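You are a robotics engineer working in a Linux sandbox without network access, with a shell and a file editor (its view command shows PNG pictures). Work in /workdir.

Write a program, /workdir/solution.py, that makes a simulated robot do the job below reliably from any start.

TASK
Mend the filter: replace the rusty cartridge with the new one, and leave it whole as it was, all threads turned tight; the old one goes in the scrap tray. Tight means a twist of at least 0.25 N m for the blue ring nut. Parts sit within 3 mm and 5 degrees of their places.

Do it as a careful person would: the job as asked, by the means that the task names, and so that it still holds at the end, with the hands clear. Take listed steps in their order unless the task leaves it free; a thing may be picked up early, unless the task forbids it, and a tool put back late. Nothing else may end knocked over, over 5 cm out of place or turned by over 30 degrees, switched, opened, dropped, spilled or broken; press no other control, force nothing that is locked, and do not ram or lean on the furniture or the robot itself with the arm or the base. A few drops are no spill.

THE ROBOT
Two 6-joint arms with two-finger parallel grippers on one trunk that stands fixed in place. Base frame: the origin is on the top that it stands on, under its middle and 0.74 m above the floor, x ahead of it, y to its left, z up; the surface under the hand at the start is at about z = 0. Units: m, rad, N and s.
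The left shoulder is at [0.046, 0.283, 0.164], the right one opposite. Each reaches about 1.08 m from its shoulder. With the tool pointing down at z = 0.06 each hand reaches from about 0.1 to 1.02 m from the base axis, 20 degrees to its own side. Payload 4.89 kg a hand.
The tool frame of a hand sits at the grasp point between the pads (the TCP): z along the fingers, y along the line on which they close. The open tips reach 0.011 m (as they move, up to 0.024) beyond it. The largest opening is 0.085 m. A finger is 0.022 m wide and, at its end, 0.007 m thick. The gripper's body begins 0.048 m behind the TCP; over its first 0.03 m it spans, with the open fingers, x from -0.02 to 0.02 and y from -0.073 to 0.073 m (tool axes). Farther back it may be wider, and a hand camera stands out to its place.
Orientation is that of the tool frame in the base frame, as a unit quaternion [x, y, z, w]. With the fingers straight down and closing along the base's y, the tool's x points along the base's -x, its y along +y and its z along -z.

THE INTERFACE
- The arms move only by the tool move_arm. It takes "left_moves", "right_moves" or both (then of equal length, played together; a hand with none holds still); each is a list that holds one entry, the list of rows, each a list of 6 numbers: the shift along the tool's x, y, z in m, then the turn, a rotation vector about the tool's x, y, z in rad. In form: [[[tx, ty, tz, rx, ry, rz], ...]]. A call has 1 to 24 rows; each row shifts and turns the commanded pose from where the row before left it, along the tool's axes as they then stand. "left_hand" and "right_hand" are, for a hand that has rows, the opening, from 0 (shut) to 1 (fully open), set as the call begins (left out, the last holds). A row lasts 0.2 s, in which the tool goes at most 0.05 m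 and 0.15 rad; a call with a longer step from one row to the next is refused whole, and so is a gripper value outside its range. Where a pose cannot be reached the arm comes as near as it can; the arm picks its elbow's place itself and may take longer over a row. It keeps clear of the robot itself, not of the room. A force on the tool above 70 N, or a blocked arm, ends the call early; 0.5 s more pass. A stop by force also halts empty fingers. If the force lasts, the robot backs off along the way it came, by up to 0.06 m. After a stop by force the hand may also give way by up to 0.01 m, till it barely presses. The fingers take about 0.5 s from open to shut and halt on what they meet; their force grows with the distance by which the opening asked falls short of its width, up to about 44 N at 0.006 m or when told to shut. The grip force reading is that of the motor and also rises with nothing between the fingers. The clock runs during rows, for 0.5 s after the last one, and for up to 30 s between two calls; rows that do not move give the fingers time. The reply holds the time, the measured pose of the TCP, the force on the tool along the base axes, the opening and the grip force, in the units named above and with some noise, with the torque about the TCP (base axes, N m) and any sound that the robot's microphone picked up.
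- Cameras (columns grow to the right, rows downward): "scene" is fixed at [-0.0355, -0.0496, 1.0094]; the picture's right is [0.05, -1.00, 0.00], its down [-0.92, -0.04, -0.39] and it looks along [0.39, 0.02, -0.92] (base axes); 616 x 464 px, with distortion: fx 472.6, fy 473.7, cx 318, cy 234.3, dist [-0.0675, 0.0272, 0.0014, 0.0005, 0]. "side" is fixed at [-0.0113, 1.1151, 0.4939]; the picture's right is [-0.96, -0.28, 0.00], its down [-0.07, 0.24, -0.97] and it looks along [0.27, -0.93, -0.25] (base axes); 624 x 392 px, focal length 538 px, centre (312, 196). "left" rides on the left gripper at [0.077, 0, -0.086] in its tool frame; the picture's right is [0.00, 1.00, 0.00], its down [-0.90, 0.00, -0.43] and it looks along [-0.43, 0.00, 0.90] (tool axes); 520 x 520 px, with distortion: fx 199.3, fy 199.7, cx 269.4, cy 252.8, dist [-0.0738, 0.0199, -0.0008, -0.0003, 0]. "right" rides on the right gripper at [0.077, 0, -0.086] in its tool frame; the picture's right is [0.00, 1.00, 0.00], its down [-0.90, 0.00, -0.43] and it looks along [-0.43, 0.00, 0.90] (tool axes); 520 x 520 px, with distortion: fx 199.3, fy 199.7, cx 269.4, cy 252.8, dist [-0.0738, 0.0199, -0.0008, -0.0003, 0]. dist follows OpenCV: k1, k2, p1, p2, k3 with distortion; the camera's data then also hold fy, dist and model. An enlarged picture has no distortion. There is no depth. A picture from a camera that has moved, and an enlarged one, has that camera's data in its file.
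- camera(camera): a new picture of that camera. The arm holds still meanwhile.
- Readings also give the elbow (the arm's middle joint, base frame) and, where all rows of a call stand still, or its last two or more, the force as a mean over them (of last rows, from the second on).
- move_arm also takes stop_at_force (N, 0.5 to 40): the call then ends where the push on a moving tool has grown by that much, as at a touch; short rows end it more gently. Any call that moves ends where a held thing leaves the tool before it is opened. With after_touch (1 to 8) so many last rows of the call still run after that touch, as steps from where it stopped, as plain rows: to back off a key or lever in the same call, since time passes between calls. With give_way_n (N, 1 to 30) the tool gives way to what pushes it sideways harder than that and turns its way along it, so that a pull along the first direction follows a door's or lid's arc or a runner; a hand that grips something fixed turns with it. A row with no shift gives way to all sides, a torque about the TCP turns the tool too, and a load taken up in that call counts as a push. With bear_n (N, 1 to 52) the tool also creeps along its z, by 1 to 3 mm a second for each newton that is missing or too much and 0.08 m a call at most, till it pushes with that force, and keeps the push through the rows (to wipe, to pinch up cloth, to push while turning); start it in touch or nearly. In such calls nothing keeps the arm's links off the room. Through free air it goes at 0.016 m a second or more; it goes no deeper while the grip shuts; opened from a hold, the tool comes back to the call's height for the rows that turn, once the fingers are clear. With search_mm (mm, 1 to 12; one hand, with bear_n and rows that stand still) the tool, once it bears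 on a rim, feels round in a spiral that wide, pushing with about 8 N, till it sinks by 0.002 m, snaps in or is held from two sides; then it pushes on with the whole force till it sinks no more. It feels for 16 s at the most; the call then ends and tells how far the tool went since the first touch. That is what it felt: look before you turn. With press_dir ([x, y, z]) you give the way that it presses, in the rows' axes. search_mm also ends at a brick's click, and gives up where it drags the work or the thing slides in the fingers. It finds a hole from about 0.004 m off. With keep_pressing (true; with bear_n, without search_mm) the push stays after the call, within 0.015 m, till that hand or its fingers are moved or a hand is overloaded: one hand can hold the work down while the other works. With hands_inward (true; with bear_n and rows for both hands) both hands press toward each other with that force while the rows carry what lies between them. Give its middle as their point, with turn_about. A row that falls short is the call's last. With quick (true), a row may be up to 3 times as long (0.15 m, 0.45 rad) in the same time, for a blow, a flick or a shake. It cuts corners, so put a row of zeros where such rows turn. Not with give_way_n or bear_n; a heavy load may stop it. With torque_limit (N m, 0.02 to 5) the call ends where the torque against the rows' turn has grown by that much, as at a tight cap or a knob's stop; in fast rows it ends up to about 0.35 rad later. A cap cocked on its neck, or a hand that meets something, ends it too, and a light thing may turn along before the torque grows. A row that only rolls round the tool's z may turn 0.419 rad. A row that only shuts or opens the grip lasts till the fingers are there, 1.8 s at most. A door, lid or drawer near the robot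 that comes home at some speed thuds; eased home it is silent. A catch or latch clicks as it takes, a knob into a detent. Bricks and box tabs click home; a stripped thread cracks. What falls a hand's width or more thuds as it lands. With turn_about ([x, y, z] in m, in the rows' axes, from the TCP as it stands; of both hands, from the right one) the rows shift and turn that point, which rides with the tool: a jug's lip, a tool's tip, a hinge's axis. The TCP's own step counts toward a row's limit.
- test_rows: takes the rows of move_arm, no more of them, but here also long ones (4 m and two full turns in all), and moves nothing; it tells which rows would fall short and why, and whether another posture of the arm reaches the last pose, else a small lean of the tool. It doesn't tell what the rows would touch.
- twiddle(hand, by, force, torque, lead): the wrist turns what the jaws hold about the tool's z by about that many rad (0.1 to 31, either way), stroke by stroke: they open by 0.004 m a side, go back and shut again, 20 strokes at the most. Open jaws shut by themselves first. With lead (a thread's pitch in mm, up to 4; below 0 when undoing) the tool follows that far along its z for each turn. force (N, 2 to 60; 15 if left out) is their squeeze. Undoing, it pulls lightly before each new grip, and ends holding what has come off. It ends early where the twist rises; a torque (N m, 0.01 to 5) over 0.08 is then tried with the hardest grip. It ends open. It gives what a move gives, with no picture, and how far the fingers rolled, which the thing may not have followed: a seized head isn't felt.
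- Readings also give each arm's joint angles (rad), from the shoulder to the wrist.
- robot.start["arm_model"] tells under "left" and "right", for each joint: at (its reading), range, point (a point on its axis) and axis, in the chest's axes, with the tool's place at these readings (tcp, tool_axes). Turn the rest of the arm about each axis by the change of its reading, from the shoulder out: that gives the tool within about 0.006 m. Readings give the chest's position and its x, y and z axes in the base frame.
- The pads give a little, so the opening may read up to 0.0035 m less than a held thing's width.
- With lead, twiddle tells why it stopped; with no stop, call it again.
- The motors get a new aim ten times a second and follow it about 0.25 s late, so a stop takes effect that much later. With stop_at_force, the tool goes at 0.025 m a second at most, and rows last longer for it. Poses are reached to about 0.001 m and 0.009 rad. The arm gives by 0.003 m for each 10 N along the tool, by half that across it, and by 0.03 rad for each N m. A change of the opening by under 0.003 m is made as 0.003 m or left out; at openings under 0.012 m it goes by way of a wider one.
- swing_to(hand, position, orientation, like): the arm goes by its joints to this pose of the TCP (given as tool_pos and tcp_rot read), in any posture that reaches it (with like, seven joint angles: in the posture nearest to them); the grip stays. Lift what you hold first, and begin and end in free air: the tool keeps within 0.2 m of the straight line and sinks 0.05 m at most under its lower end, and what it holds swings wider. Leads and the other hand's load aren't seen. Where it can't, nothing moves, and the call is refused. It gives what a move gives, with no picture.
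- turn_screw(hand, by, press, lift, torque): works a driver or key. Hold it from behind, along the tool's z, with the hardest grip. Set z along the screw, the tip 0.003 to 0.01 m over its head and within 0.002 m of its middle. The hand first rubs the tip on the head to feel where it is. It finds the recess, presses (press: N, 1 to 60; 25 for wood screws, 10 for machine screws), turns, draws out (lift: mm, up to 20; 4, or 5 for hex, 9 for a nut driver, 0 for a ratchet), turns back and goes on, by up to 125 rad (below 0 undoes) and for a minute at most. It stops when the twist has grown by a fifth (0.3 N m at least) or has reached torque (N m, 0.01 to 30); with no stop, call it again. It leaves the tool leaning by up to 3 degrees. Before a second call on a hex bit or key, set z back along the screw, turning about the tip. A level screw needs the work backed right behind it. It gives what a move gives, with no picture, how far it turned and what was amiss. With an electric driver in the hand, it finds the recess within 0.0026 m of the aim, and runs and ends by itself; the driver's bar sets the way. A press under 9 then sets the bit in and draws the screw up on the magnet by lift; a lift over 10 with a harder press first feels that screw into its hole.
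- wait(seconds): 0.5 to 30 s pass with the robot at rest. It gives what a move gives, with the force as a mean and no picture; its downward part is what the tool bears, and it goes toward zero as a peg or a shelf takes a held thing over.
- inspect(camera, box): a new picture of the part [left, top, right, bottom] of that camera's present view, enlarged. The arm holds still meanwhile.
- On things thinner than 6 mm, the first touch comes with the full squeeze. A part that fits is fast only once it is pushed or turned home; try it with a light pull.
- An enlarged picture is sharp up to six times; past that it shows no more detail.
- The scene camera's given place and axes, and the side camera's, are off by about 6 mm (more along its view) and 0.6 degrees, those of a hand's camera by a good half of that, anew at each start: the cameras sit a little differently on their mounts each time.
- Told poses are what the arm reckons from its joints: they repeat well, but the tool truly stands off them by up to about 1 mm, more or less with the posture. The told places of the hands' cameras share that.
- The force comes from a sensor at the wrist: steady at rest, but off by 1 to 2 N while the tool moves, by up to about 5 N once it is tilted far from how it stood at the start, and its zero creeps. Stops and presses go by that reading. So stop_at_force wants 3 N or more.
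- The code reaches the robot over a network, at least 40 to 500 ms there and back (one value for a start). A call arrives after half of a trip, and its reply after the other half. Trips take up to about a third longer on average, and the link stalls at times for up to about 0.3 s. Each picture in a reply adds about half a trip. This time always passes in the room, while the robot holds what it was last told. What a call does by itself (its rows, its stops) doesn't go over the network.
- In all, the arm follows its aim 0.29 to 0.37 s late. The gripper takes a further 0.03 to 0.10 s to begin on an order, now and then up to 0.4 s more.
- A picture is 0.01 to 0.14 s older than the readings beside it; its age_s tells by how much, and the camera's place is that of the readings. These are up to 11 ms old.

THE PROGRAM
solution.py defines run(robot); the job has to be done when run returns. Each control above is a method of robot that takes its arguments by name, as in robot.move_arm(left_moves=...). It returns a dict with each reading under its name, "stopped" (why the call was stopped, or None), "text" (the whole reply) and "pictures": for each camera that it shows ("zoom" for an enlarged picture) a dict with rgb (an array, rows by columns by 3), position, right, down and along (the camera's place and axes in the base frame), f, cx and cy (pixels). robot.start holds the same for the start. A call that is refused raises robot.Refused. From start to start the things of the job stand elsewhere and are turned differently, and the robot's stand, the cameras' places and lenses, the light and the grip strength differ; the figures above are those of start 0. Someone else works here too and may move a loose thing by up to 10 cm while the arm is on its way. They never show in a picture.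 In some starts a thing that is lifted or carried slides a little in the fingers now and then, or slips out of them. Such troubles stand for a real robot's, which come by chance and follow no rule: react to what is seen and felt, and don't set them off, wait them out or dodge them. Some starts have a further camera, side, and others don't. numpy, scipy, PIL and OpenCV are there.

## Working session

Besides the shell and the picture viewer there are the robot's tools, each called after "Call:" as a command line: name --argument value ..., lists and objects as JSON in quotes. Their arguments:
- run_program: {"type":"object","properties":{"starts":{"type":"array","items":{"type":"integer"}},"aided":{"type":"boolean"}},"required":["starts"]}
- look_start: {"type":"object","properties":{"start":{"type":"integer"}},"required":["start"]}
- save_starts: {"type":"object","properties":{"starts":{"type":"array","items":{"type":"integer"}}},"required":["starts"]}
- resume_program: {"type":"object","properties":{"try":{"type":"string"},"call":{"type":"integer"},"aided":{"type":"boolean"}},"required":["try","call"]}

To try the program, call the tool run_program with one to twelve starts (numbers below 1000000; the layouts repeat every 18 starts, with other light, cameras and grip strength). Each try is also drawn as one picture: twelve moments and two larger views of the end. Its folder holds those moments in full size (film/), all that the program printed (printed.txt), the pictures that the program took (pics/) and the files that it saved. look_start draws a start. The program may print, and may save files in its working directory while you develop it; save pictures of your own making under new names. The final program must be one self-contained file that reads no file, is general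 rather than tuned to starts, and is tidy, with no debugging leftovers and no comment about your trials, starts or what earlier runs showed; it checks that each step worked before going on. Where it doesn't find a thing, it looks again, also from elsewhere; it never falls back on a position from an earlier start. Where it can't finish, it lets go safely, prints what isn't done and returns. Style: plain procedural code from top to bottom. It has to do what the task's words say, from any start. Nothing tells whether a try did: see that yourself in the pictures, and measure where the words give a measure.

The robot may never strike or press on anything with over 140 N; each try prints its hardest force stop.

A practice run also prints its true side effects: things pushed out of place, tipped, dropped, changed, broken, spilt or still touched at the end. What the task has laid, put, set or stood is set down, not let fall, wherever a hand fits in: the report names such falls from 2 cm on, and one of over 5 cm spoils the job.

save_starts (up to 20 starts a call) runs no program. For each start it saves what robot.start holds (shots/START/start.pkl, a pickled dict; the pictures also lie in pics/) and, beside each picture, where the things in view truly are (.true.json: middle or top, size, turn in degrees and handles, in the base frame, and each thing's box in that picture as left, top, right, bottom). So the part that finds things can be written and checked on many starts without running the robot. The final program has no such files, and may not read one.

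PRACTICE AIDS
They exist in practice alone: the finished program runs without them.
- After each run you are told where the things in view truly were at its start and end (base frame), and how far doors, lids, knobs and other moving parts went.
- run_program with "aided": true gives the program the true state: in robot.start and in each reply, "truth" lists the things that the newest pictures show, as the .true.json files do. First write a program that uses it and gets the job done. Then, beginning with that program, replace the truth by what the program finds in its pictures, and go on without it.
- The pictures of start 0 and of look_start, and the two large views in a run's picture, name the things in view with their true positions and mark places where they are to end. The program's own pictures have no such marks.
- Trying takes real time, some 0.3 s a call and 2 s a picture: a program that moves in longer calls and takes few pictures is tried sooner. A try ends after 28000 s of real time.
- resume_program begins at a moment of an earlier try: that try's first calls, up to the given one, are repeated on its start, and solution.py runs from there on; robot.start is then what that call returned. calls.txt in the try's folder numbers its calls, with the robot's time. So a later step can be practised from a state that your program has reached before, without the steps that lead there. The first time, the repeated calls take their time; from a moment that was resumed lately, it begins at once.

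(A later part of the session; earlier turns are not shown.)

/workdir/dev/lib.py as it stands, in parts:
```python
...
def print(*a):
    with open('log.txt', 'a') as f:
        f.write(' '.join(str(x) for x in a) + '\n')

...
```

```bash
cd /workdir; sed -n 420,780p dev/main.py
```

```text
def yaw_of(rig, hand):
    """The hand's turn about the vertical, counted the way that the wrist has gone."""
    closing = pose(rig, hand)[1].apply([0, 1, 0])
    return within_roll(rig, hand, np.arctan2(-closing[0], closing[1]), np.pi)


def within_roll(rig, hand, yaw, limit):
    """A yaw, or the nearest one to it, that lies within limit of the middle of the wrist's range."""
    middle = -SIDE[hand] * rig.last[f'{hand}_joint angles'][0]
    return middle + np.clip((yaw - middle + np.pi) % (2 * np.pi) - np.pi, -limit, limit)


def unwind(rig, hand):
    """Turn the hand back to pointing straight down, the way that it came."""
    position, yaw = pose(rig, hand)[0], yaw_of(rig, hand)
    for share in (0.5, 0.0):
        go(rig, hand, position, facing(share * yaw), 0.01)


def feel(rig, hand, position, force=4):
    """Go slowly to a place, and tell whether something was touched on the way."""
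    here, rotation = pose(rig, hand)
    return bool(follow(rig, hand, line((here, rotation), (position, rotation), 0.004), stop_at_force=force))


def resting(rig, hand):
    """Whether the hand is at its place beside the board."""
    return np.linalg.norm(pose(rig, hand)[0] - REST[hand]) < 0.03


def make_room(rig, working=None):
    """Take the hands, but for the working one, to their places beside the board."""
    for hand in SIDE:
        if hand != working and not resting(rig, hand):
            travel(rig, hand, REST[hand], within=0.02)


# Looking

def look(rig, hand, point, radius):
    """An enlarged picture of the surroundings of a point, from the hand's camera."""
    start = rig.robot.start
    first = remounted(start['pictures'][hand], rig.mount[hand])
    position, rotation = pose(rig, hand)
    back = Rotation.from_quat(start[f'{hand}_tcp_rot']) * rotation.inv()
    point = back.apply(point - position) + start[f'{hand}_tool_pos']
    middle = project(first, point)
    half = radius * first['f'] / ((point - first['position']) @ first['along'])
    box = np.clip(np.r_[middle - half, middle + half], 0, np.tile(first['rgb'].shape[1::-1], 2))
    reply = rig.robot.inspect(camera=hand, box=[int(edge) for edge in box])
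    return remounted(reply['pictures']['zoom'], rig.mount[hand])


def picture(rig, camera):
    """A wide picture from where the camera is."""
    return remounted(rig.robot.camera(camera=camera)['pictures'][camera], rig.mount[camera])


def overview(rig, camera, position=OVERVIEW):
    """A wide picture with no other hand in the way; a hand's camera is first taken to a position."""
    make_room(rig, camera)
    if camera in SIDE:
        travel(rig, camera, position, within=0.1, opening=FULL_OPENING)
    return picture(rig, camera)


def lookouts(hand, near):
    """Cameras and positions from which to look for a thing that was last near a point."""
    return (hand, np.r_[near[0] + 0.04, near[1], 0.30]), (hand, OVERVIEW), ('scene', None)


def sight(rig, pic, name):
    """Note where on the board a wide picture shows a standing part; tells whether it does."""
    level = np.r_[rig.board.mean(axis=0), rig.place[name][2]]
    foot, score = spot(pic, name, level, 0.4, 0.002, rig.board)
    if score > 0.45:
        rig.place[name] = foot
    return score > 0.45


def search(rig, hand, name):
    """Look over the board for a standing part, from one place after another."""
    for camera, position in lookouts(hand, rig.place[name]):
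        if sight(rig, overview(rig, camera, position), name):
            return
    raise Failure(f'the {name} was not found')


def measure(rig, hand, name, near, free=2):
    """The foot of a part that stands within about 3 cm of near, or None if it is not there; and the picture."""
    part = PARTS[name]
    pic = look(rig, hand, near + part.band[1] * UP, part.radius + 0.035)
    foot, score = spot(pic, name, near, 0.03, 0.001)
    foot, share = fit_outline(pic, name, foot, free)
    return (foot if score > 0.4 and share > 0.55 else None), pic


def find(rig, hand, name, free=2):
    """Bring the hand over a standing part, and give the part's foot as measured from there."""
    for _ in range(ATTEMPTS):
        near = rig.place[name]
        travel(rig, hand, near + (PARTS[name].height + 0.05) * UP, within=0.05)
        foot, _ = measure(rig, hand, name, near, free)
        if foot is None:
            search(rig, hand, name)
            continue
        rig.place[name] = foot
        if apart(foot, near) < 0.008:
            return foot
    raise Failure(f'the {name} could not be measured')


def seat(rig, name):
    """Where a part's foot belongs on the filter."""
    return np.r_[rig.axis[:2], PARTS[name].seat]


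def find_filter(rig, hand, top, free=2):
    """Measure the filter's axis by the part that is seen on top of it."""
    rig.place[top] = seat(rig, top)
    rig.axis = find(rig, hand, top, free)


def survey(rig):
    """Find the board and the things on it, with one camera after another."""
    for camera in ('scene', 'right', 'left'):
        pic = overview(rig, camera)
        rig.board = find_board(pic)
        rig.place = {'nut': PARTS['nut'].seat * UP, 'new cartridge': MAT_Z * UP, 'tray': MAT_Z * UP}
        if rig.board is not None and all(sight(rig, pic, name) for name in list(rig.place)):
            rig.axis = rig.place.pop('nut')
            return
    raise Failure('the filter, the new cartridge and the tray were not all found')


def calibrate(rig, hand):
    """Correct the hand camera's mount by looking at the plug from several sides."""
    make_room(rig, hand)
    rig.mount[hand] = np.zeros(6)
    find_filter(rig, hand, 'plug', free=3)
    foot, views = seat(rig, 'plug'), []
    for yaw, lead, height in ((0, CAMERA_REACH, 0.20), (-90, 0, 0.185), (0, 0, 0.185), (90, 0, 0.185), (0, 0, 0.24)):
        rotation = facing(np.radians(yaw))
        travel(rig, hand, np.r_[foot[:2], height] - rotation.apply([lead, 0, 0]), rotation, over=0.0)
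        stay(rig, hand, 1)
        seen, pic = measure(rig, hand, 'plug', foot, free=3)
        if seen is None:
            raise Failure('the plug was not seen')
        views.append((pic, seen))
        foot = np.r_[views[0][1][:2], foot[2]]
    rig.mount[hand], rig.axis, misfit = camera_mount(views, 'plug', foot)
    if misfit > 4:
        raise Failure(f'the views of the {hand} camera do not agree')


# Handling parts

def room(rig, name, points):
    """How far points are from the filter and from all things but the one named."""
    things = [(foot, PARTS[other].radius) for other, foot in rig.place.items() if other != name]
    return np.min([np.linalg.norm(points[..., :2] - foot[:2], axis=-1) - radius
                   for foot, radius in things + [(rig.axis, FILTER_RADIUS)]], axis=0)


def free_spot(rig, name, wish):
    """The place on the board nearest to a wish, given from the filter's axis, where the hand has room."""
    ticks = np.arange(-0.15, 0.151, 0.005)
    shifts = np.stack(np.meshgrid(ticks, ticks), -1).reshape(-1, 2)
    spots = rig.axis[:2] + wish + shifts
    lack = np.maximum(0.06 - board_margin(rig.board, spots), 0) + np.maximum(0.085 - room(rig, name, spots), 0)
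    return np.r_[spots[np.argmin(np.linalg.norm(shifts, axis=1) + 20 * lack)], MAT_Z]


def grip(rig, hand, name, across):
    """Shut the fingers on a part that is so wide, firmly but short of the hardest grip."""
    stay(rig, hand, 4, across - 0.006)
    if abs(width(rig, hand) - across) > 0.003:
        raise Failure(f'the {name} was not gripped')
    rig.held, rig.held_width = name, across


def release(rig, hand):
    """Open the fingers and draw the hand back."""
    rig.held = None
    position, rotation = pose(rig, hand)
    stay(rig, hand, 3, rig.held_width + 0.02)
    go(rig, hand, position - rotation.apply([0, 0, 0.06]), rotation, step=0.02)


def lift(rig, hand):
    """Lift the gripped part a little; tells whether it came, and lets go of it if not."""
    position = pose(rig, hand)[0]
    stuck = feel(rig, hand, position + 0.015 * UP, 6)
    if stuck:
        feel(rig, hand, position)
        release(rig, hand)
    return not stuck


def pick_up(rig, hand, name):
    """Grip a standing part from above and lift it a little; tells whether it came off."""
    part = PARTS[name]
    foot = find(rig, hand, name)
    pinch = foot + (part.grip - PAD_REACH) * UP
    rig.lean = least_tilt(rig, hand, pinch)
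    goal = pinch - rig.lean.apply([0, 0, PAD_REACH])
    go(rig, hand, goal + (part.height - part.grip + 0.035) * UP, rig.lean, within=0.001, opening=part.width + 0.025)
    if feel(rig, hand, goal, 6):
        raise Failure(f'the fingers met something beside the {name}')
    if np.linalg.norm(pose(rig, hand)[0] - goal) > 0.001:
        go(rig, hand, goal, rig.lean, within=0.001)
    grip(rig, hand, name, part.width)
    position, rotation = pose(rig, hand)
    rig.grasp = rig.lean.apply(rotation.inv().apply(position - foot) * (1, 0, 1))
    return lift(rig, hand)


def carry(rig, hand, foot, clearance):
    """Carry the held part to that height over a place, clear of what stands near the way even if it has slid."""
    way = np.linspace(pose(rig, hand)[0][:2], foot[:2], 30)
    margin = max(0.025, PARTS[rig.held].height / 2)
    tops = [place[2] + PARTS[name].height + margin for name, place in rig.place.items()
            if name != rig.held and np.linalg.norm(way - place[:2], axis=1).min() < PARTS[name].radius + 0.06]
    height = max(tops + [foot[2] + clearance]) + rig.grasp[2]
    travel(rig, hand, foot + clearance * UP + rig.grasp, rig.lean, over=height, step=0.025, within=0.0008)


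def short_of(rig, hand, foot):
    """How far the held part's foot is above a place."""
    return (pose(rig, hand)[0] - rig.grasp - foot)[2]


def lower(rig, hand, foot):
    """Lower the held part toward a place until it touches."""
    if not feel(rig, hand, pose(rig, hand)[0] - (short_of(rig, hand, foot) + 0.008) * UP):
        raise Failure(f'there is nothing under the {rig.held}')


def set_down(rig, hand, foot):
    """Stand the held part at a place and see that it stands there."""
    name = rig.held
    carry(rig, hand, foot, 0.05)
    lower(rig, hand, foot)
    if short_of(rig, hand, foot) > 0.02:
        raise Failure(f'something is in the way of the {name}')
    rig.place[name] = foot
    release(rig, hand)
    find(rig, hand, name)


def insert(rig, hand, below):
    """Put the held part into its place on the filter, on top of the part below, and see that it sits there."""
    name = rig.held
    foot = seat(rig, name)
    carry(rig, hand, foot, PARTS[below].seat + PARTS[below].height - foot[2] + 0.025)
    for _ in range(3):
        lower(rig, hand, foot)
        if short_of(rig, hand, foot) > 0.002:
            stay(rig, hand, 4, bear_n=8, search_mm=4, press_dir=rig.lean.inv().apply(-UP).tolist())
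        if short_of(rig, hand, foot) <= 0.002:
            break
    else:
        raise Failure(f'the {name} does not go into its place')
    rig.place[name] = foot
    release(rig, hand)
    if apart(find(rig, hand, name), foot) > 0.0035:
        raise Failure(f'the {name} does not sit in its place')


def put_down(rig, hand, foot, rotation):
    """Lay the held part down at a place by touch, however it is held."""
    rig.place[rig.held] = foot
    travel(rig, hand, foot + 0.12 * UP, rotation, over=HIGH_Z, step=0.025)
    feel(rig, hand, foot + 0.01 * UP)
    release(rig, hand)


def in_tray(rig, point):
    """Whether a cartridge's middle at that point is down in the tray."""
    return apart(point, rig.place['tray']) < 0.05 and point[2] < 0.056


# Parts that have fallen

def roomiest(rig, name, point, ways):
    """The one of some directions in which there is most room beside a point."""
    return max(ways, key=lambda way: room(rig, name, point + 0.03 * way))


def nearer_hand(rig, hand, point):
    """That hand, or the other one if a point lies far on the other's side; the second is taken away."""
    if SIDE[hand] * point[1] < -0.12:
        hand = 'left' if hand == 'right' else 'right'
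    make_room(rig, hand)
    return hand


def standing(rig, hand, name, pic):
    """The foot of a part that sits on the filter, or of a cartridge that stands where a wide picture suggests."""
    guess, score = spot(pic, name, np.r_[rig.board.mean(axis=0), MAT_Z], 0.4, 0.002, rig.board)
    on_mat = [(guess, 0.02)] if score > 0.45 and name.endswith('cartridge') else []
    for near, within in on_mat + [(seat(rig, name), 0.004)]:
        viewer = nearer_hand(rig, hand, near)
        travel(rig, viewer, np.r_[near[:2], TRAVEL_Z], within=0.05)
        foot, _ = measure(rig, viewer, name, near)
        if foot is not None and apart(foot, near) < within:
            return foot
    return None


def locate(rig, hand, name):
    """The foot and the axis of a part that stands or lies anywhere on the board."""
    core, level = SHAPES[name].core, np.r_[rig.board.mean(axis=0), MAT_Z + 0.015]
    for camera, position in lookouts(hand, rig.place[name]):
        pic = overview(rig, camera, position)
        foot = standing(rig, hand, name, pic)
        if foot is not None:
            return foot, UP
        seen = patch(pic, rig.board, name, core, level, 0.4, 0.002)
        found = None if seen is None else look_round(rig, hand, name, seen.mean(axis=0))
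        if found:
            return found
    raise Failure(f'the {name} was not found')


def look_round(rig, hand, name, near):
    """The foot and the axis of a part that is near a point, from three views; None if they do not show it."""
    hand, views = nearer_hand(rig, hand, near), []
    for shift in ((0.0, -0.07), (-0.06, 0.0), (0.0, 0.07)):
        travel(rig, hand, np.r_[near[:2] + shift + (CAMERA_REACH, 0), HIGH_Z], over=HIGH_Z, within=0.1)
        pic = look(rig, hand, near, 0.12)
        seen = patch(pic, rig.board, name, SHAPES[name].core, near, 0.12, 0.001)
        if seen is not None:
            views.append((pic, seen))
    if len(views) < 2:
        return None
    foot, axis = fit_patches(views, name, near)
    rise = np.mean(PARTS[name].band)
    middle = foot + rise * axis
    on_top = middle[2] > 0.085
    if name == 'plug':
        axis = UP if on_top or axis[2] > UPRIGHT else axis
    elif abs(axis[2]) > UPRIGHT:
        axis = UP
    elif on_top:
        axis = axis * np.sign(axis[2])
    elif name == 'dome':
        return lying_dome(rig, pic, middle, axis)
    else:
        axis = roomiest(rig, name, middle, (axis, -axis))
    return middle - rise * axis, axis


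def lying_dome(rig, pic, middle, axis):
    """The foot and the axis of the dome that lies in the nut, which has that middle and axis.

    The dome's top rests on the mat. It is the end that stands out farther, or that the nut leans toward.
    """
    level = np.r_[axis[:2], 0] / np.linalg.norm(axis[:2])
    seen = patch(pic, rig.board, 'clear plastic', 0.008, middle, 0.11, 0.001)
    if seen is None or np.ptp(seen @ level) < 0.07:
```

```bash
cd /workdir; sed -n 780,1102p dev/main.py
```

```text
    if seen is None or np.ptp(seen @ level) < 0.07:
        raise Failure('the dome is not in the ring nut')
    reach = (seen - middle) @ level
    if reach.max() + reach.min() < 0.06 * axis[2]:
        level, reach = -level, -reach
    top = np.r_[middle[:2], MAT_Z + 0.021] + reach.max() * level
    axis = np.cos(0.15) * level - np.sin(0.15) * UP
    return top - PARTS['dome'].height * axis, axis


def take(rig, hand, name, point, across, heading, tilt=0.0):
    """Grip a fallen part at a point, with the camera toward a heading, and raise it; tells whether there was room."""
    yaw = within_roll(rig, hand, np.arctan2(-heading[1], -heading[0]), 2.75)
    rotation = facing(yaw, tilt)
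    position = point - rotation.apply([0, 0, PAD_REACH])
    position[2] = max(position[2], MAT_Z + 0.027)
    above = np.r_[position[:2], HIGH_Z]
    travel(rig, hand, above, facing(yaw / 2), over=HIGH_Z, opening=across + 0.018)
    go(rig, hand, above, rotation)
    go(rig, hand, np.r_[position[:2], max(position[2] + 0.06, 0.17)], rotation, within=0.001)
    if feel(rig, hand, position):
        go(rig, hand, pose(rig, hand)[0] + 0.002 * UP, rotation)
    reached = pose(rig, hand)[0][2] < position[2] + 0.006
    if reached:
        grip(rig, hand, name, across)
        if not lift(rig, hand):
            raise Failure(f'the {name} is stuck')
    go(rig, hand, above, rotation, step=0.025)
    unwind(rig, hand)
    return reached


def stand_up(rig, hand, name, foot, axis):
    """Take a part as it lies, turn it toward upright by up to a right angle, and put it where there is room.

    The rusty cartridge goes into the tray as it is. A part that is hemmed in or out of reach is only moved.
    """
    part, shape = PARTS[name], SHAPES[name]
    middle = foot + part.height / 2 * axis
    away, taker = roomiest(rig, name, middle, COMPASS), nearer_hand(rig, hand, middle)
    turn = np.arccos(max(axis[2], 0)) if taker == hand and name != 'rusty cartridge' else 0.0
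    tilt = min(np.radians(70) - turn, 0.0)
    if axis[2] > UPRIGHT:
        taken = take(rig, taker, name, foot + (part.grip - PAD_REACH) * UP, part.width, away)
    else:
        heading = axis if -axis[2] < UPRIGHT else away
        taken = take(rig, taker, name, foot + shape.pinch * axis, shape.width, heading, tilt)
    if not taken and name != 'dome' and abs(axis[2]) < UPRIGHT:
        turn, beside = 0.0, np.cross(axis, UP)
        taken = take(rig, taker, name, middle, part.height, roomiest(rig, name, middle, (beside, -beside)))
    if not taken:
        raise Failure(f'there is no room to grip the {name}')
    if turn > 0:
        put_down(rig, hand, free_spot(rig, name, RIGHTING[hand]), facing(1.4 * SIDE[hand], tilt + turn))
    elif taker == hand and name == 'rusty cartridge':
        put_down(rig, hand, rig.place['tray'], DOWN)
    else:
        put_down(rig, taker, free_spot(rig, name, PARKING[name]), DOWN)


def recover(rig, hand, name):
    """Find a part again, and see to it that it stands where it can be picked up, or is in the tray."""
    for _ in range(ATTEMPTS):
        foot, axis = locate(rig, hand, name)
        middle = foot + PARTS[name].height / 2 * axis
        upright = axis[2] > UPRIGHT
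        if name == 'rusty cartridge' and in_tray(rig, middle):
            rig.place[name] = np.r_[middle[:2], TRAY_FLOOR_Z]
            return
        if upright and apart(foot, rig.axis) < 0.006 and foot[2] < PARTS[name].seat + 0.003:
            rig.place[name] = seat(rig, name)
            return
        rig.place[name] = np.r_[foot[:2], MAT_Z]
        on_mat = upright and foot[2] < MAT_Z + 0.008
        if on_mat and room(rig, name, foot) > 0.07 and nearer_hand(rig, hand, foot) == hand:
            return
        stand_up(rig, hand, name, foot, axis)
    raise Failure(f'the {name} could not be stood up')


# The ring nut

def nut_rise(turns):
    """How high the nut is over its seat when it is undone by so many turns."""
    return PITCH * np.clip(turns, 0, THREAD_TURNS)


def nut_pose(rig, yaw):
    """The hand's pose for gripping the nut, tilted so that its body clears the dome."""
    rotation = facing(yaw, NUT_TILT)
    height = PARTS['nut'].grip + nut_rise(rig.undone)
    return seat(rig, 'nut') + height * UP - rotation.apply([0, 0, NUT_PINCH]), rotation


def swing(rig, yaw, rise=0.0, step=0.14, **options):
    """Swing the right hand about the filter's axis to a yaw; gives why it stopped early, or None."""
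    position, rotation = pose(rig, 'right')
    angle = yaw - yaw_of(rig, 'right')
    count = int(abs(angle) / step) + 1
    poses = []
    for share in np.arange(1, count + 1) / count:
        turn = Rotation.from_rotvec(angle * share * UP)
        poses.append((rig.axis + turn.apply(position - rig.axis) + rise * share * UP, turn * rotation))
    return follow(rig, 'right', poses + poses[-1:], **options)


def reach_nut(rig, yaw):
    """Bring the open fingers down on both sides of the nut."""
    find_filter(rig, 'right', 'plug')
    position, rotation = nut_pose(rig, yaw)
    go(rig, 'right', np.r_[position[:2], TRAVEL_Z], rotation, within=0.003, opening=0.075)
    go(rig, 'right', position + 0.02 * UP, rotation, step=0.025, within=0.002)
    if feel(rig, 'right', position, 6):
        raise Failure('the fingers met something beside the ring nut')


def grip_nut(rig, yaw):
    """Swing the open fingers round to a yaw and shut them on the nut."""
    if abs(yaw - yaw_of(rig, 'right')) > 0.1:
        swing(rig, yaw)
    go(rig, 'right', *nut_pose(rig, yaw), within=0.001, step=0.02)
    stay(rig, 'right', 3, 0.0)
    if abs(width(rig, 'right') - PARTS['nut'].width) > 0.004:
        raise Failure('the ring nut was not gripped')


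def turn_nut(rig, yaw, **options):
    """Turn the gripped nut along its thread to a yaw of the hand; gives why it stopped early, or None."""
    before = yaw_of(rig, 'right')
    turns = (yaw - before) / (2 * np.pi)
    press = 0.0012 * min(turns, 0)
    stopped = swing(rig, yaw, nut_rise(rig.undone + turns) - nut_rise(rig.undone) + press, **options)
    rig.undone += (yaw_of(rig, 'right') - before) / (2 * np.pi)
    return stopped


def open_at_nut(rig):
    """Open the fingers just clear of the nut."""
    stay(rig, 'right', 2, 0.075)


def leave_nut(rig):
    """Lift the open hand over the filter."""
    travel(rig, 'right', np.r_[rig.axis[:2], TRAVEL_Z + 0.01])


def twist(rig):
    """The torque that the right hand feels about the vertical, with the sensor's offset in it."""
    rig.last = rig.robot.wait(seconds=0.5)
    return rig.last['right_wrist_torque'][2]


def undo_nut(rig, turns):
    """Turn the nut back until it is undone by so many turns."""
    reach_nut(rig, STROKE[0])
    while rig.undone < turns:
        grip_nut(rig, STROKE[0])
        stopped = turn_nut(rig, STROKE[1])
        open_at_nut(rig)
        if stopped:
            raise Failure(f'the ring nut does not turn: {stopped}')
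    leave_nut(rig)
    rig.undone = THREAD_TURNS


def holds_twist(rig):
    """Turn the nut on in small steps, and tell whether it takes the wanted twist."""
    swing(rig, STROKE[1])
    slack = twist(rig)
    grip_nut(rig, STROKE[1])
    for _ in range(12):
        turn_nut(rig, yaw_of(rig, 'right') - 0.03)
        taken = twist(rig)
        if taken - slack > TWIST:
            break
    open_at_nut(rig)
    return taken - twist(rig) > 0.8 * TWIST


def do_up_nut(rig):
    """Screw the nut on until it is tight. Each stroke goes in thirds, since the sensor's offset wanders over it."""
    reach_nut(rig, STROKE[1])
    for _ in range(16):
        grip_nut(rig, STROKE[1])
        for yaw in np.linspace(STROKE[1], STROKE[0], 4)[1:]:
            stopped = turn_nut(rig, yaw, step=0.06, torque_limit=0.4)
            if stopped:
                break
        open_at_nut(rig)
        if stopped and holds_twist(rig):
            leave_nut(rig)
            return
    raise Failure('the ring nut does not get tight')


# The job

def prepare(rig):
    """Find the things, calibrate the hands' cameras, and correct the board's place by the filter's."""
    survey(rig)
    rough = rig.axis
    for hand in SIDE:
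        calibrate(rig, hand)
    rig.board = rig.board + (rig.axis - rough)[:2]
    for name in ('rusty cartridge', 'plug', 'dome'):
        rig.place[name] = seat(rig, name)


def unscrew(rig):
    """Undo the nut off its thread."""
    undo_nut(rig, THREAD_TURNS + 0.1)


def take_off(rig, hand, name):
    """Lift a part off the filter and stand it on the mat."""
    pic = overview(rig, hand, np.r_[rig.axis[:2] + (0.04, 0), HIGH_Z])
    for other in ('tray', 'new cartridge'):
        sight(rig, pic, other)
    if not pick_up(rig, hand, name):
        if name == 'dome':
            undo_nut(rig, THREAD_TURNS + 0.8)
        raise Failure(f'the {name} does not come off')
    set_down(rig, hand, free_spot(rig, name, PARKING[name]))


def scrap(rig, hand, name):
    """Stand a cartridge in the tray, and see that it is there."""
    if not in_tray(rig, rig.place[name]):
        search(rig, hand, 'tray')
        if not pick_up(rig, hand, name):
            raise Failure(f'the {name} does not come off')
        carry(rig, hand, rig.place['tray'], 0.075)
        sight(rig, picture(rig, hand), 'tray')
        set_down(rig, hand, np.r_[rig.place['tray'][:2], TRAY_FLOOR_Z])
    search(rig, hand, 'tray')
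    if not in_tray(rig, rig.place[name]):
        raise Failure(f'the {name} is not in the tray')


def fit_part(rig, hand, name):
    """Put a part into its place on the filter, unless it is already fast there."""
    below = {'new cartridge': 'spigot', 'plug': 'new cartridge', 'dome': 'plug'}[name]
    make_room(rig, hand)
    beside = apart(rig.place[name], rig.axis) > 0.03
    if beside:
        find_filter(rig, hand, below)
    if pick_up(rig, hand, name):
        insert(rig, hand, below)
    elif beside:
        raise Failure(f'the {name} cannot be lifted')


def screw_tight(rig, hand, name):
    """Do up the nut on a part and see that it has gone all the way down; if it jams, take the part off again."""
    if apart(rig.place[name], rig.axis) > 0.03:
        fit_part(rig, hand, name)
    do_up_nut(rig)
    if rig.undone > 1.2:
        unscrew(rig)
        take_off(rig, hand, name)
        raise Failure('the ring nut jammed on its thread')
    find_filter(rig, hand, 'plug')
    foot, _ = measure(rig, hand, 'nut', seat(rig, 'nut'))
    if foot is None or apart(foot, rig.axis) > 0.003:
        raise Failure('the ring nut does not sit in its place')


def let_go(rig):
    """Put down whatever is held, and lift the hands clear."""
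    for hand in SIDE:
        if resting(rig, hand):
            continue
        if rig.held and lift(rig, hand):
            put_down(rig, hand, free_spot(rig, rig.held, PARKING[rig.held]), pose(rig, hand)[1])
        stay(rig, hand, 2, width(rig, hand) + 0.015)
        position, rotation = pose(rig, hand)
        go(rig, hand, np.r_[position[:2], max(position[2], HIGH_Z)], rotation, within=0.03, step=0.025)


def stand_back(rig):
    """Take both hands, empty, away from the work."""
    let_go(rig)
    make_room(rig)


def attempt(rig, step, *hand_and_part):
    """Do a step; after a failure, let go, find its part again and start over. Tells whether it got done."""
    for number in range(ATTEMPTS):
        try:
            if number > 0:
                let_go(rig)
                if hand_and_part:
                    recover(rig, *hand_and_part)
            step(rig, *hand_and_part)
            return True
        except (Failure, rig.robot.Refused) as error:
            print(f'Trouble: {error}')
    return False


STEPS = (
    ('find the parts', prepare),
    ('undo the ring nut', unscrew),
    ('take off the dome', take_off, 'right', 'dome'),
    ('take off the plug', take_off, 'right', 'plug'),
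    ('put the rusty cartridge in the tray', scrap, 'right', 'rusty cartridge'),
    ('fit the new cartridge', fit_part, 'left', 'new cartridge'),
    ('fit the plug', fit_part, 'right', 'plug'),
    ('fit the dome', fit_part, 'right', 'dome'),
    ('screw the ring nut tight', screw_tight, 'right', 'dome'),
)


def run(robot):
    """Do the steps in their order, and stop at the first that cannot be done."""
    rig = SimpleNamespace(robot=robot, last=robot.start, mount={camera: np.zeros(6) for camera in ('scene', *SIDE)},
                          board=None, axis=None, place={}, undone=0.0,
                          held=None, held_width=None, grasp=None, lean=DOWN)
    for number, (_, *step) in enumerate(STEPS):
        if not attempt(rig, *step):
            print('Not done: ' + '; '.join(text for text, *_ in STEPS[number:]))
            break
    attempt(rig, stand_back)
```

```bash
cd /workdir; grep -n 'do_up_nut' runs/033_start303/log.txt; awk '/> do_up_nut/{f=1} f' runs/033_start303/log.txt | grep -vE '^\s+#[0-9]+ t[0-9]+ .* wait' | cut -c1-170 | awk 'NR<=110'
```

```text
407:  > do_up_nut 
  > do_up_nut 
    > find right plug 2
      #239 t470 r 2 [0.3000 0.0039 0.1865] R[-0.5 0.1 0.3] F [-0.6 0.1 0.5] Tz 0.0 w 0.06 gf 0.1  
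      #240 inspect {'camera': 'right', 'box': [213, 202, 337, 326]} new [0.3, 0.004, 0.086] 0; red [0.3, 0.004, 0.124] 0; clear [0.3, 0.004, 0.1] 0; blue [0.3, 0.004, 0.0
      = spot plug [0.2999 0.0040 0.1120] 0.0300 0.0010 -> ([0.2989 0.0020 0.1120], 0.9790)
      = fit_outline plug [0.2989 0.0020 0.1120] 2 -> ([0.3005 0.0028 0.1120], 1.0000)
    = find right plug 2 -> [0.3005 0.0028 0.1120]
    #241 t473 r 13 [0.3012 0.0096 0.1900] R[-0.0 44.6 84.8] F [-3.7 -1.1 -0.2] Tz 0.26 w 0.0751 gf 0.1 {'right_hand': 0.882} 
    #242 t475 r 5 [0.3017 0.0097 0.0982] R[0.1 45.1 85.2] F [-3.6 -1.5 0.0] Tz 0.25 w 0.0749 gf 0.0  
    #243 t478 r 7 [0.3008 0.0101 0.0777] R[0.1 45.2 85.3] F [-3.5 -0.8 0.2] Tz 0.28 w 0.0749 gf 0.1 {'stop_at_force': 6} 
    #244 t479 r 2 [0.3015 0.0087 0.0775] R[-0.2 44.7 84.7] F [-3.7 -1.3 0.0] Tz 0.27 w 0.0749 gf 0.1  
    #245 t480 r 2 [0.3007 0.0102 0.0785] R[0.1 45.2 85.3] F [-3.5 -1.3 0.2] Tz 0.24 w 0.0751 gf 0.0  
    #246 t482 r 3 [0.3010 0.0106 0.0788] R[0.1 45.2 85.3] F [-3.6 -1.1 0.4] Tz 0.27 w 0.0588 gf 23.8 {'right_hand': 0.0} 
    #247 t486 r 16 [0.3064 0.0080 0.0786] R[0.2 45.4 34.9] F [-7.8 0.8 0.9] Tz 0.01 w 0.0588 gf 24.2 {'torque_limit': 0.4} 
    #248 t490 r 16 [0.3071 0.0018 0.0787] R[0.5 45.3 -14.6] F [-4.6 6.3 1.0] Tz -0.14 w 0.0588 gf 25.1 {'torque_limit': 0.4} 
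    #249 t494 r 16 [0.3047 -0.0013 0.0781] R[0.2 45.3 -56.6] F [1.4 1.3 1.3] Tz 0.15 w 0.0588 gf 24.7 {'torque_limit': 0.4} ['stopped in row 14 (right hand): the torque g
       truth new [0.301, 0.003, 0.086] 0; red [0.301, 0.003, 0.124] 0; clear [0.301, 0.003, 0.1] 0; blue [0.301, 0.004, 0.065] 0; rusty [0.311, -0.22, 0.049] 0; brass [0.
    #250 t496 r 2 [0.3050 -0.0014 0.0781] R[0.5 45.4 -56.0] F [2.5 -0.4 0.7] Tz 0.21 w 0.0749 gf 0.1 {'right_hand': 0.882} 
    > holds_twist 
      #251 t500 r 19 [0.2990 0.0088 0.0783] R[0.2 45.7 85.0] F [-3.5 -1.0 0.0] Tz 0.26 w 0.0749 gf 0.2  
      = twist  -> 0.2600
      #253 t503 r 2 [0.3012 0.0090 0.0772] R[0.7 45.0 85.3] F [-3.2 -0.6 0.0] Tz 0.23 w 0.0749 gf 0.0  
      #254 t505 r 3 [0.3013 0.0094 0.0774] R[0.6 44.9 85.7] F [-0.4 -1.8 0.6] Tz 0.26 w 0.0593 gf 24.5 {'right_hand': 0.0} 
      #255 t506 r 2 [0.3014 0.0093 0.0773] R[0.5 44.9 83.8] F [-2.8 -2.4 0.3] Tz 0.31 w 0.0593 gf 24.4  
      = twist  -> 0.2900
      #257 t508 r 2 [0.3016 0.0093 0.0773] R[0.7 44.9 82.4] F [-4.1 -1.0 0.4] Tz 0.29 w 0.0593 gf 24.9  
      = twist  -> 0.2900
      #259 t511 r 2 [0.3020 0.0094 0.0773] R[0.7 44.9 80.3] F [-4.0 -1.0 0.0] Tz 0.3 w 0.0593 gf 25.0  
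      = twist  -> 0.3000
      #261 t513 r 2 [0.3021 0.0094 0.0773] R[0.7 44.9 78.9] F [-4.4 -1.0 0.7] Tz 0.3 w 0.0593 gf 24.8  
      = twist  -> 0.2600
      #263 t516 r 2 [0.3023 0.0093 0.0773] R[0.7 44.9 77.2] F [-4.2 -1.5 0.5] Tz 0.31 w 0.0593 gf 24.7  
      = twist  -> 0.2600
      #265 t518 r 2 [0.3024 0.0093 0.0773] R[0.7 44.9 75.5] F [-4.2 -1.2 0.2] Tz 0.31 w 0.0593 gf 25.2  
      = twist  -> 0.2900
      #267 t521 r 2 [0.3026 0.0091 0.0774] R[0.7 44.9 73.7] F [-4.3 -0.9 0.4] Tz 0.29 w 0.0593 gf 24.2  
      = twist  -> 0.2900
      #269 t523 r 2 [0.3027 0.0091 0.0774] R[0.7 44.9 72.1] F [-4.2 -1.2 -0.2] Tz 0.26 w 0.0593 gf 24.6  
      = twist  -> 0.2600
      #271 t526 r 2 [0.3029 0.0090 0.0774] R[0.6 44.8 70.1] F [-4.2 -2.0 0.2] Tz 0.27 w 0.0593 gf 24.8  
      = twist  -> 0.2600
      #273 t528 r 2 [0.3031 0.0090 0.0773] R[0.6 44.9 68.6] F [-4.0 -1.1 0.4] Tz 0.26 w 0.0593 gf 24.2  
      = twist  -> 0.2600
      #275 t530 r 2 [0.3032 0.0091 0.0773] R[0.6 44.8 66.8] F [-4.4 -1.5 0.4] Tz 0.24 w 0.0593 gf 25.1  
      = twist  -> 0.2100
      #277 t533 r 2 [0.3034 0.0090 0.0773] R[0.6 44.9 65.0] F [-4.4 -1.3 1.1] Tz 0.26 w 0.0593 gf 24.6  
      = twist  -> 0.2400
      #279 t536 r 2 [0.3034 0.0090 0.0773] R[0.6 44.9 65.0] F [-4.2 -1.5 0.3] Tz 0.23 w 0.0751 gf 0.1 {'right_hand': 0.882} 
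      = twist  -> 0.2400
    = holds_twist  -> False
    #281 t538 r 4 [0.3007 0.0096 0.0772] R[0.3 44.9 85.2] F [-3.5 -1.0 -0.4] Tz 0.27 w 0.0751 gf 0.1  
    #282 t540 r 2 [0.3016 0.0092 0.0773] R[0.3 44.9 85.0] F [-3.3 -1.3 -0.3] Tz 0.25 w 0.0751 gf 0.1  
    #283 t542 r 3 [0.3013 0.0097 0.0775] R[0.2 44.9 85.0] F [-4.0 -1.0 -0.1] Tz 0.28 w 0.0593 gf 24.9 {'right_hand': 0.0} 
    #284 t546 r 16 [0.3054 0.0074 0.0770] R[0.3 45.0 35.4] F [-6.5 -0.6 0.2] Tz -0.01 w 0.0593 gf 24.7 {'torque_limit': 0.4} 
    #285 t550 r 16 [0.3066 0.0030 0.0767] R[0.0 45.1 -15.2] F [-5.9 1.0 1.6] Tz -0.08 w 0.0593 gf 24.2 {'torque_limit': 0.4} 
    #286 t555 r 16 [0.3039 -0.0006 0.0763] R[0.1 45.2 -62.2] F [0.4 0.3 1.2] Tz 0.27 w 0.0593 gf 25.1 {'torque_limit': 0.4} ['stopped in row 15 (right hand): the torque g
       truth new [0.301, 0.004, 0.086] 0; red [0.301, 0.004, 0.124] 0; clear [0.301, 0.004, 0.1] 0; blue [0.301, 0.004, 0.064] 0; rusty [0.311, -0.22, 0.049] 0; brass [0.
    #287 t556 r 2 [0.3041 -0.0006 0.0764] R[0.1 45.2 -62.0] F [2.6 0.3 0.7] Tz 0.28 w 0.0751 gf 0.0 {'right_hand': 0.882} 
    > holds_twist 
      #288 t561 r 20 [0.2993 0.0072 0.0763] R[0.4 45.4 85.3] F [-3.4 -0.8 0.1] Tz 0.25 w 0.0751 gf 0.0  
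      = twist  -> 0.2500
      #290 t564 r 2 [0.3013 0.0096 0.0762] R[0.2 44.8 85.1] F [-4.0 -1.3 0.2] Tz 0.3 w 0.0751 gf 0.0  
      #291 t565 r 3 [0.3015 0.0100 0.0766] R[0.1 44.9 85.0] F [-2.3 2.0 0.0] Tz 0.22 w 0.0581 gf 24.5 {'right_hand': 0.0} 
      #292 t566 r 2 [0.3016 0.0100 0.0766] R[-0.1 44.8 83.5] F [-2.2 1.4 0.0] Tz 0.33 w 0.0581 gf 25.1  
      = twist  -> 0.2700
      #294 t569 r 2 [0.3018 0.0099 0.0766] R[-0.0 44.8 81.8] F [-4.1 -1.6 -0.1] Tz 0.35 w 0.0581 gf 25.0  
      = twist  -> 0.3400
      #296 t571 r 2 [0.3021 0.0101 0.0769] R[-0.1 44.8 79.7] F [-4.3 -0.9 0.0] Tz 0.34 w 0.0581 gf 24.8  
      = twist  -> 0.3200
      #298 t574 r 2 [0.3022 0.0101 0.0769] R[-0.1 44.8 78.3] F [-4.7 -0.8 0.0] Tz 0.34 w 0.0581 gf 24.8  
      = twist  -> 0.2900
      #300 t576 r 2 [0.3024 0.0100 0.0769] R[-0.0 44.8 76.4] F [-4.0 -1.3 0.2] Tz 0.3 w 0.0581 gf 24.7  
      = twist  -> 0.3500
      #302 t579 r 2 [0.3026 0.0100 0.0769] R[-0.1 44.8 74.8] F [-3.8 -1.0 -0.1] Tz 0.27 w 0.0581 gf 24.0  
      = twist  -> 0.3000
      #304 t581 r 2 [0.3025 0.0099 0.0767] R[-0.1 44.9 73.2] F [-4.4 -1.0 -0.3] Tz 0.31 w 0.0581 gf 24.9  
      = twist  -> 0.2900
      #306 t584 r 2 [0.3027 0.0099 0.0767] R[-0.1 44.9 71.3] F [-4.3 -1.5 -0.3] Tz 0.27 w 0.0581 gf 25.0  
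      = twist  -> 0.2800
      #308 t586 r 2 [0.3029 0.0098 0.0767] R[-0.0 44.8 69.6] F [-4.1 -1.5 0.0] Tz 0.29 w 0.0581 gf 24.5  
      = twist  -> 0.2900
      #310 t589 r 2 [0.3030 0.0098 0.0767] R[-0.1 44.8 68.1] F [-4.2 -1.5 0.2] Tz 0.31 w 0.0581 gf 24.4  
      = twist  -> 0.3300
      #312 t591 r 2 [0.3032 0.0095 0.0767] R[-0.1 44.8 66.1] F [-5.0 -1.1 0.4] Tz 0.32 w 0.0581 gf 24.2  
      = twist  -> 0.2700
      #314 t594 r 2 [0.3033 0.0094 0.0766] R[-0.0 44.8 64.6] F [-4.5 -1.1 0.7] Tz 0.27 w 0.0581 gf 24.3  
      = twist  -> 0.2500
      #316 t596 r 2 [0.3033 0.0094 0.0766] R[-0.0 44.8 64.6] F [-3.6 -1.4 0.2] Tz 0.19 w 0.0756 gf 0.0 {'right_hand': 0.882} 
      = twist  -> 0.2400
    = holds_twist  -> False
    #318 t599 r 4 [0.3009 0.0098 0.0766] R[0.2 44.9 85.0] F [-3.4 -0.8 0.2] Tz 0.26 w 0.0756 gf 0.0  
    #319 t600 r 2 [0.3007 0.0098 0.0766] R[-0.5 45.0 84.5] F [-3.5 -1.2 0.0] Tz 0.25 w 0.0756 gf 0.1  
    #320 t602 r 3 [0.3011 0.0103 0.0770] R[-0.6 44.9 84.4] F [-2.8 1.4 3.3] Tz 0.27 w 0.0583 gf 24.6 {'right_hand': 0.0} 
    #321 t606 r 16 [0.3050 0.0078 0.0765] R[-0.4 45.0 34.8] F [-6.0 2.5 1.1] Tz 0.03 w 0.0583 gf 25.2 {'torque_limit': 0.4} 
    #322 t610 r 16 [0.3062 0.0030 0.0763] R[-0.4 45.4 -15.2] F [-5.0 3.5 5.0] Tz -0.13 w 0.0583 gf 24.7 {'torque_limit': 0.4} 
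    #323 t615 r 16 [0.3043 -0.0006 0.0758] R[-0.4 45.5 -57.3] F [1.9 0.9 1.5] Tz 0.23 w 0.0583 gf 24.0 {'torque_limit': 0.4} ['stopped in row 14 (right hand): the torque 
       truth new [0.301, 0.004, 0.086] 0; red [0.301, 0.004, 0.124] 0; clear [0.301, 0.004, 0.1] 0; blue [0.301, 0.004, 0.063] 0; rusty [0.311, -0.22, 0.049] 0; brass [0.
    #324 t616 r 2 [0.3043 -0.0006 0.0758] R[-0.4 45.5 -57.3] F [2.7 0.3 1.1] Tz 0.28 w 0.0756 gf 0.0 {'right_hand': 0.882} 
    > holds_twist 
      #325 t621 r 19 [0.2989 0.0086 0.0766] R[-0.3 45.6 84.8] F [-3.1 -0.8 -0.5] Tz 0.22 w 0.0756 gf 0.0  
      = twist  -> 0.2100
      #327 t624 r 2 [0.3012 0.0097 0.0747] R[0.2 45.0 85.2] F [-3.5 -0.9 -0.4] Tz 0.26 w 0.0756 gf 0.0  
      #328 t625 r 3 [0.3015 0.0099 0.0749] R[-0.0 45.0 85.1] F [-2.4 2.0 0.0] Tz 0.28 w 0.0588 gf 24.8 {'right_hand': 0.0} 
      #329 t626 r 2 [0.3017 0.0099 0.0749] R[-0.0 45.0 83.4] F [-3.6 -1.4 0.3] Tz 0.33 w 0.0588 gf 24.9  
      = twist  -> 0.3500
      #331 t629 r 2 [0.3019 0.0098 0.0748] R[-0.0 44.9 81.6] F [-4.4 -1.6 0.3] Tz 0.34 w 0.0588 gf 24.3  
      = twist  -> 0.3400
      #333 t631 r 2 [0.3021 0.0097 0.0748] R[-0.1 45.0 79.9] F [-4.1 -0.9 -0.3] Tz 0.33 w 0.0588 gf 24.6  
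      = twist  -> 0.3400
      #335 t634 r 2 [0.3022 0.0097 0.0747] R[0.0 45.0 78.4] F [-4.2 -0.8 -0.3] Tz 0.3 w 0.0588 gf 24.4  
```

```bash
cd /workdir; for d in runs/033_start*; do echo $d; awk '/> do_up_nut/{f=1} f' $d/log.txt | grep -E '= twist|= holds_twist' | awk '{ if ($2=="twist") printf "%s ", $4; else print " => " $4 }'; done
```

```text
runs/033_start303
0.2600 0.2900 0.2900 0.3000 0.2600 0.2600 0.2900 0.2900 0.2600 0.2600 0.2600 0.2100 0.2400 0.2400  => False
0.2500 0.2700 0.3400 0.3200 0.2900 0.3500 0.3000 0.2900 0.2800 0.2900 0.3300 0.2700 0.2500 0.2400  => False
0.2100 0.3500 0.3400 0.3400 0.3100 0.2600 0.3100 0.2600 0.2600 0.3100 0.2800 0.2800 0.2300 0.2300  => False
0.2300 0.3200 0.3400 0.2800 0.3100 0.2900 0.3100 0.2400 0.2200 0.2900 0.2200 0.2200 0.1900 0.1800  => False
0.2700 0.2600 0.2800 0.3300 0.2700 0.2800 0.2900 0.2800 0.2600 0.3000 0.2600 0.2300 0.2200 0.2200  => False
0.2500 0.2700 0.3500 0.3300 0.3000 0.2700 0.3200 0.2700 0.2700 0.2500 0.2400 0.2800 0.2500 0.2100  => False
0.2300 0.3300 0.2800 0.3300 0.3500 0.3100 0.3600 0.2900 0.3000 0.3100 0.3100 0.2300 0.2000 0.2200  => False
0.2000 0.3100 0.2600 0.2300 0.2700 0.3100 0.3000 0.3100 0.2000 0.2700 0.2800 0.3000 0.2600 0.2800  => False
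0.2200 0.7300 0.2700  => True
runs/033_start321
-0.1400 0.2100 0.3000 0.2900 0.4400 -0.0500  => True
runs/033_start80
0.1700 0.4900 0.4800 0.5800 0.6200 0.4900 0.4300 0.6500 1.0000 0.1700  => True
runs/033_start81
-0.2800 0.0200 0.0700 0.2200 0.1800 0.2200 0.3700 -0.1700  => True
runs/033_start82
-0.1700 0.0000 0.2200 0.3200 0.3700 -0.1500  => True
runs/033_start83
0.1400 0.5200 0.6000 0.7200 0.1900  => True
runs/033_start84
-0.4400 -0.1400 0.0800 -0.3700  => True
runs/033_start87
0.0600 0.5400 0.5300 0.5900 0.1000  => True
```

```bash
cd /workdir; cp dev/main.py dev/main_v5.py; cp dev/main.py solution.py; python -m pyflakes solution.py; python -m pycodestyle --max-line-length=120 solution.py 2>&1 | head; python -c "import ast;ast.parse(open('solution.py').read());print('ok')"; grep -nE "open\(|pickle|truth|import os|import sys" solution.py; awk 'length>120' solution.py | wc -l; md5sum solution.py dev/main.py
```

```text
python3.13: No module named pycodestyle
ok
0
0b82ec2d2066bf31795572e4c4a21b9a  solution.py
0b82ec2d2066bf31795572e4c4a21b9a  dev/main.py
python3.13: No module named pyflakes
```

```bash
cd /workdir; ls dev; cat > /tmp/lint.py <<'E'
import ast,re,sys
src=open('solution.py').read()
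t=ast.parse(src)
names=[n.id for n in ast.walk(t) if isinstance(n,ast.Name) and isinstance(n.ctx,ast.Load)]
for n in t.body:
    if isinstance(n,(ast.FunctionDef,ast.ClassDef)) and n.name not in names and n.name!='run': print('unused',n.name)
    if isinstance(n,ast.Assign):
        for x in n.targets:
            if x.id not in names: print('unused',x.id)
import builtins
top={n.name for n in t.body if isinstance(n,(ast.FunctionDef,ast.ClassDef))}|{x.id for n in t.body if isinstance(n,ast.Assign) for x in n.targets}|{(a.asname or a.name) for n in t.body if isinstance(n,(ast.Import,ast.ImportFrom)) for a in n.names}|set(dir(builtins))
for f in t.body:
    if isinstance(f,ast.FunctionDef):
        st={n.id for n in ast.walk(f) if isinstance(n,ast.Name) and isinstance(n.ctx,ast.Store)}|{n.arg for n in ast.walk(f) if isinstance(n,ast.arg)}|{n.name for n in ast.walk(f) if isinstance(n,(ast.FunctionDef,ast.ExceptHandler)) and n is not f}
        ld={n.id for n in ast.walk(f) if isinstance(n,ast.Name) and isinstance(n.ctx,ast.Load)}
        if st-ld-{'_'}: print(f.name,'unused local',st-ld-{'_'})
        if ld-st-top: print(f.name,'undefined',ld-st-top)
print('done')
E
python /tmp/lint.py
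```

```text
a1.py
a2.py
brief.sh
build.sh
col.py
cols.py
draw.py
drop.py
e1.py
e2.py
e3.py
e4.py
e5.py
e6.py
exp.py
exp2.py
exp3.py
force.py
force2.py
force3.py
harness.py
inhand.py
ins.sh
ins2.py
ins3.py
kin.py
lib.py
load.py
main.py
main_v1.py
main_v2.py
main_v3.py
main_v4.py
main_v5.py
margins.py
masks.py
mont.py
pm.py
probe.py
reach.py
reach2.py
rec.sh
sheet.py
show.py
slips.py
t1.py
t2.py
t3.py
t303.py
t303b.py
t4.py
t5.py
t6.py
t_board.py
t_fit.py
t_rim.py
t_seat.py
t_survey.py
t_wide.py
vis.py
done
```

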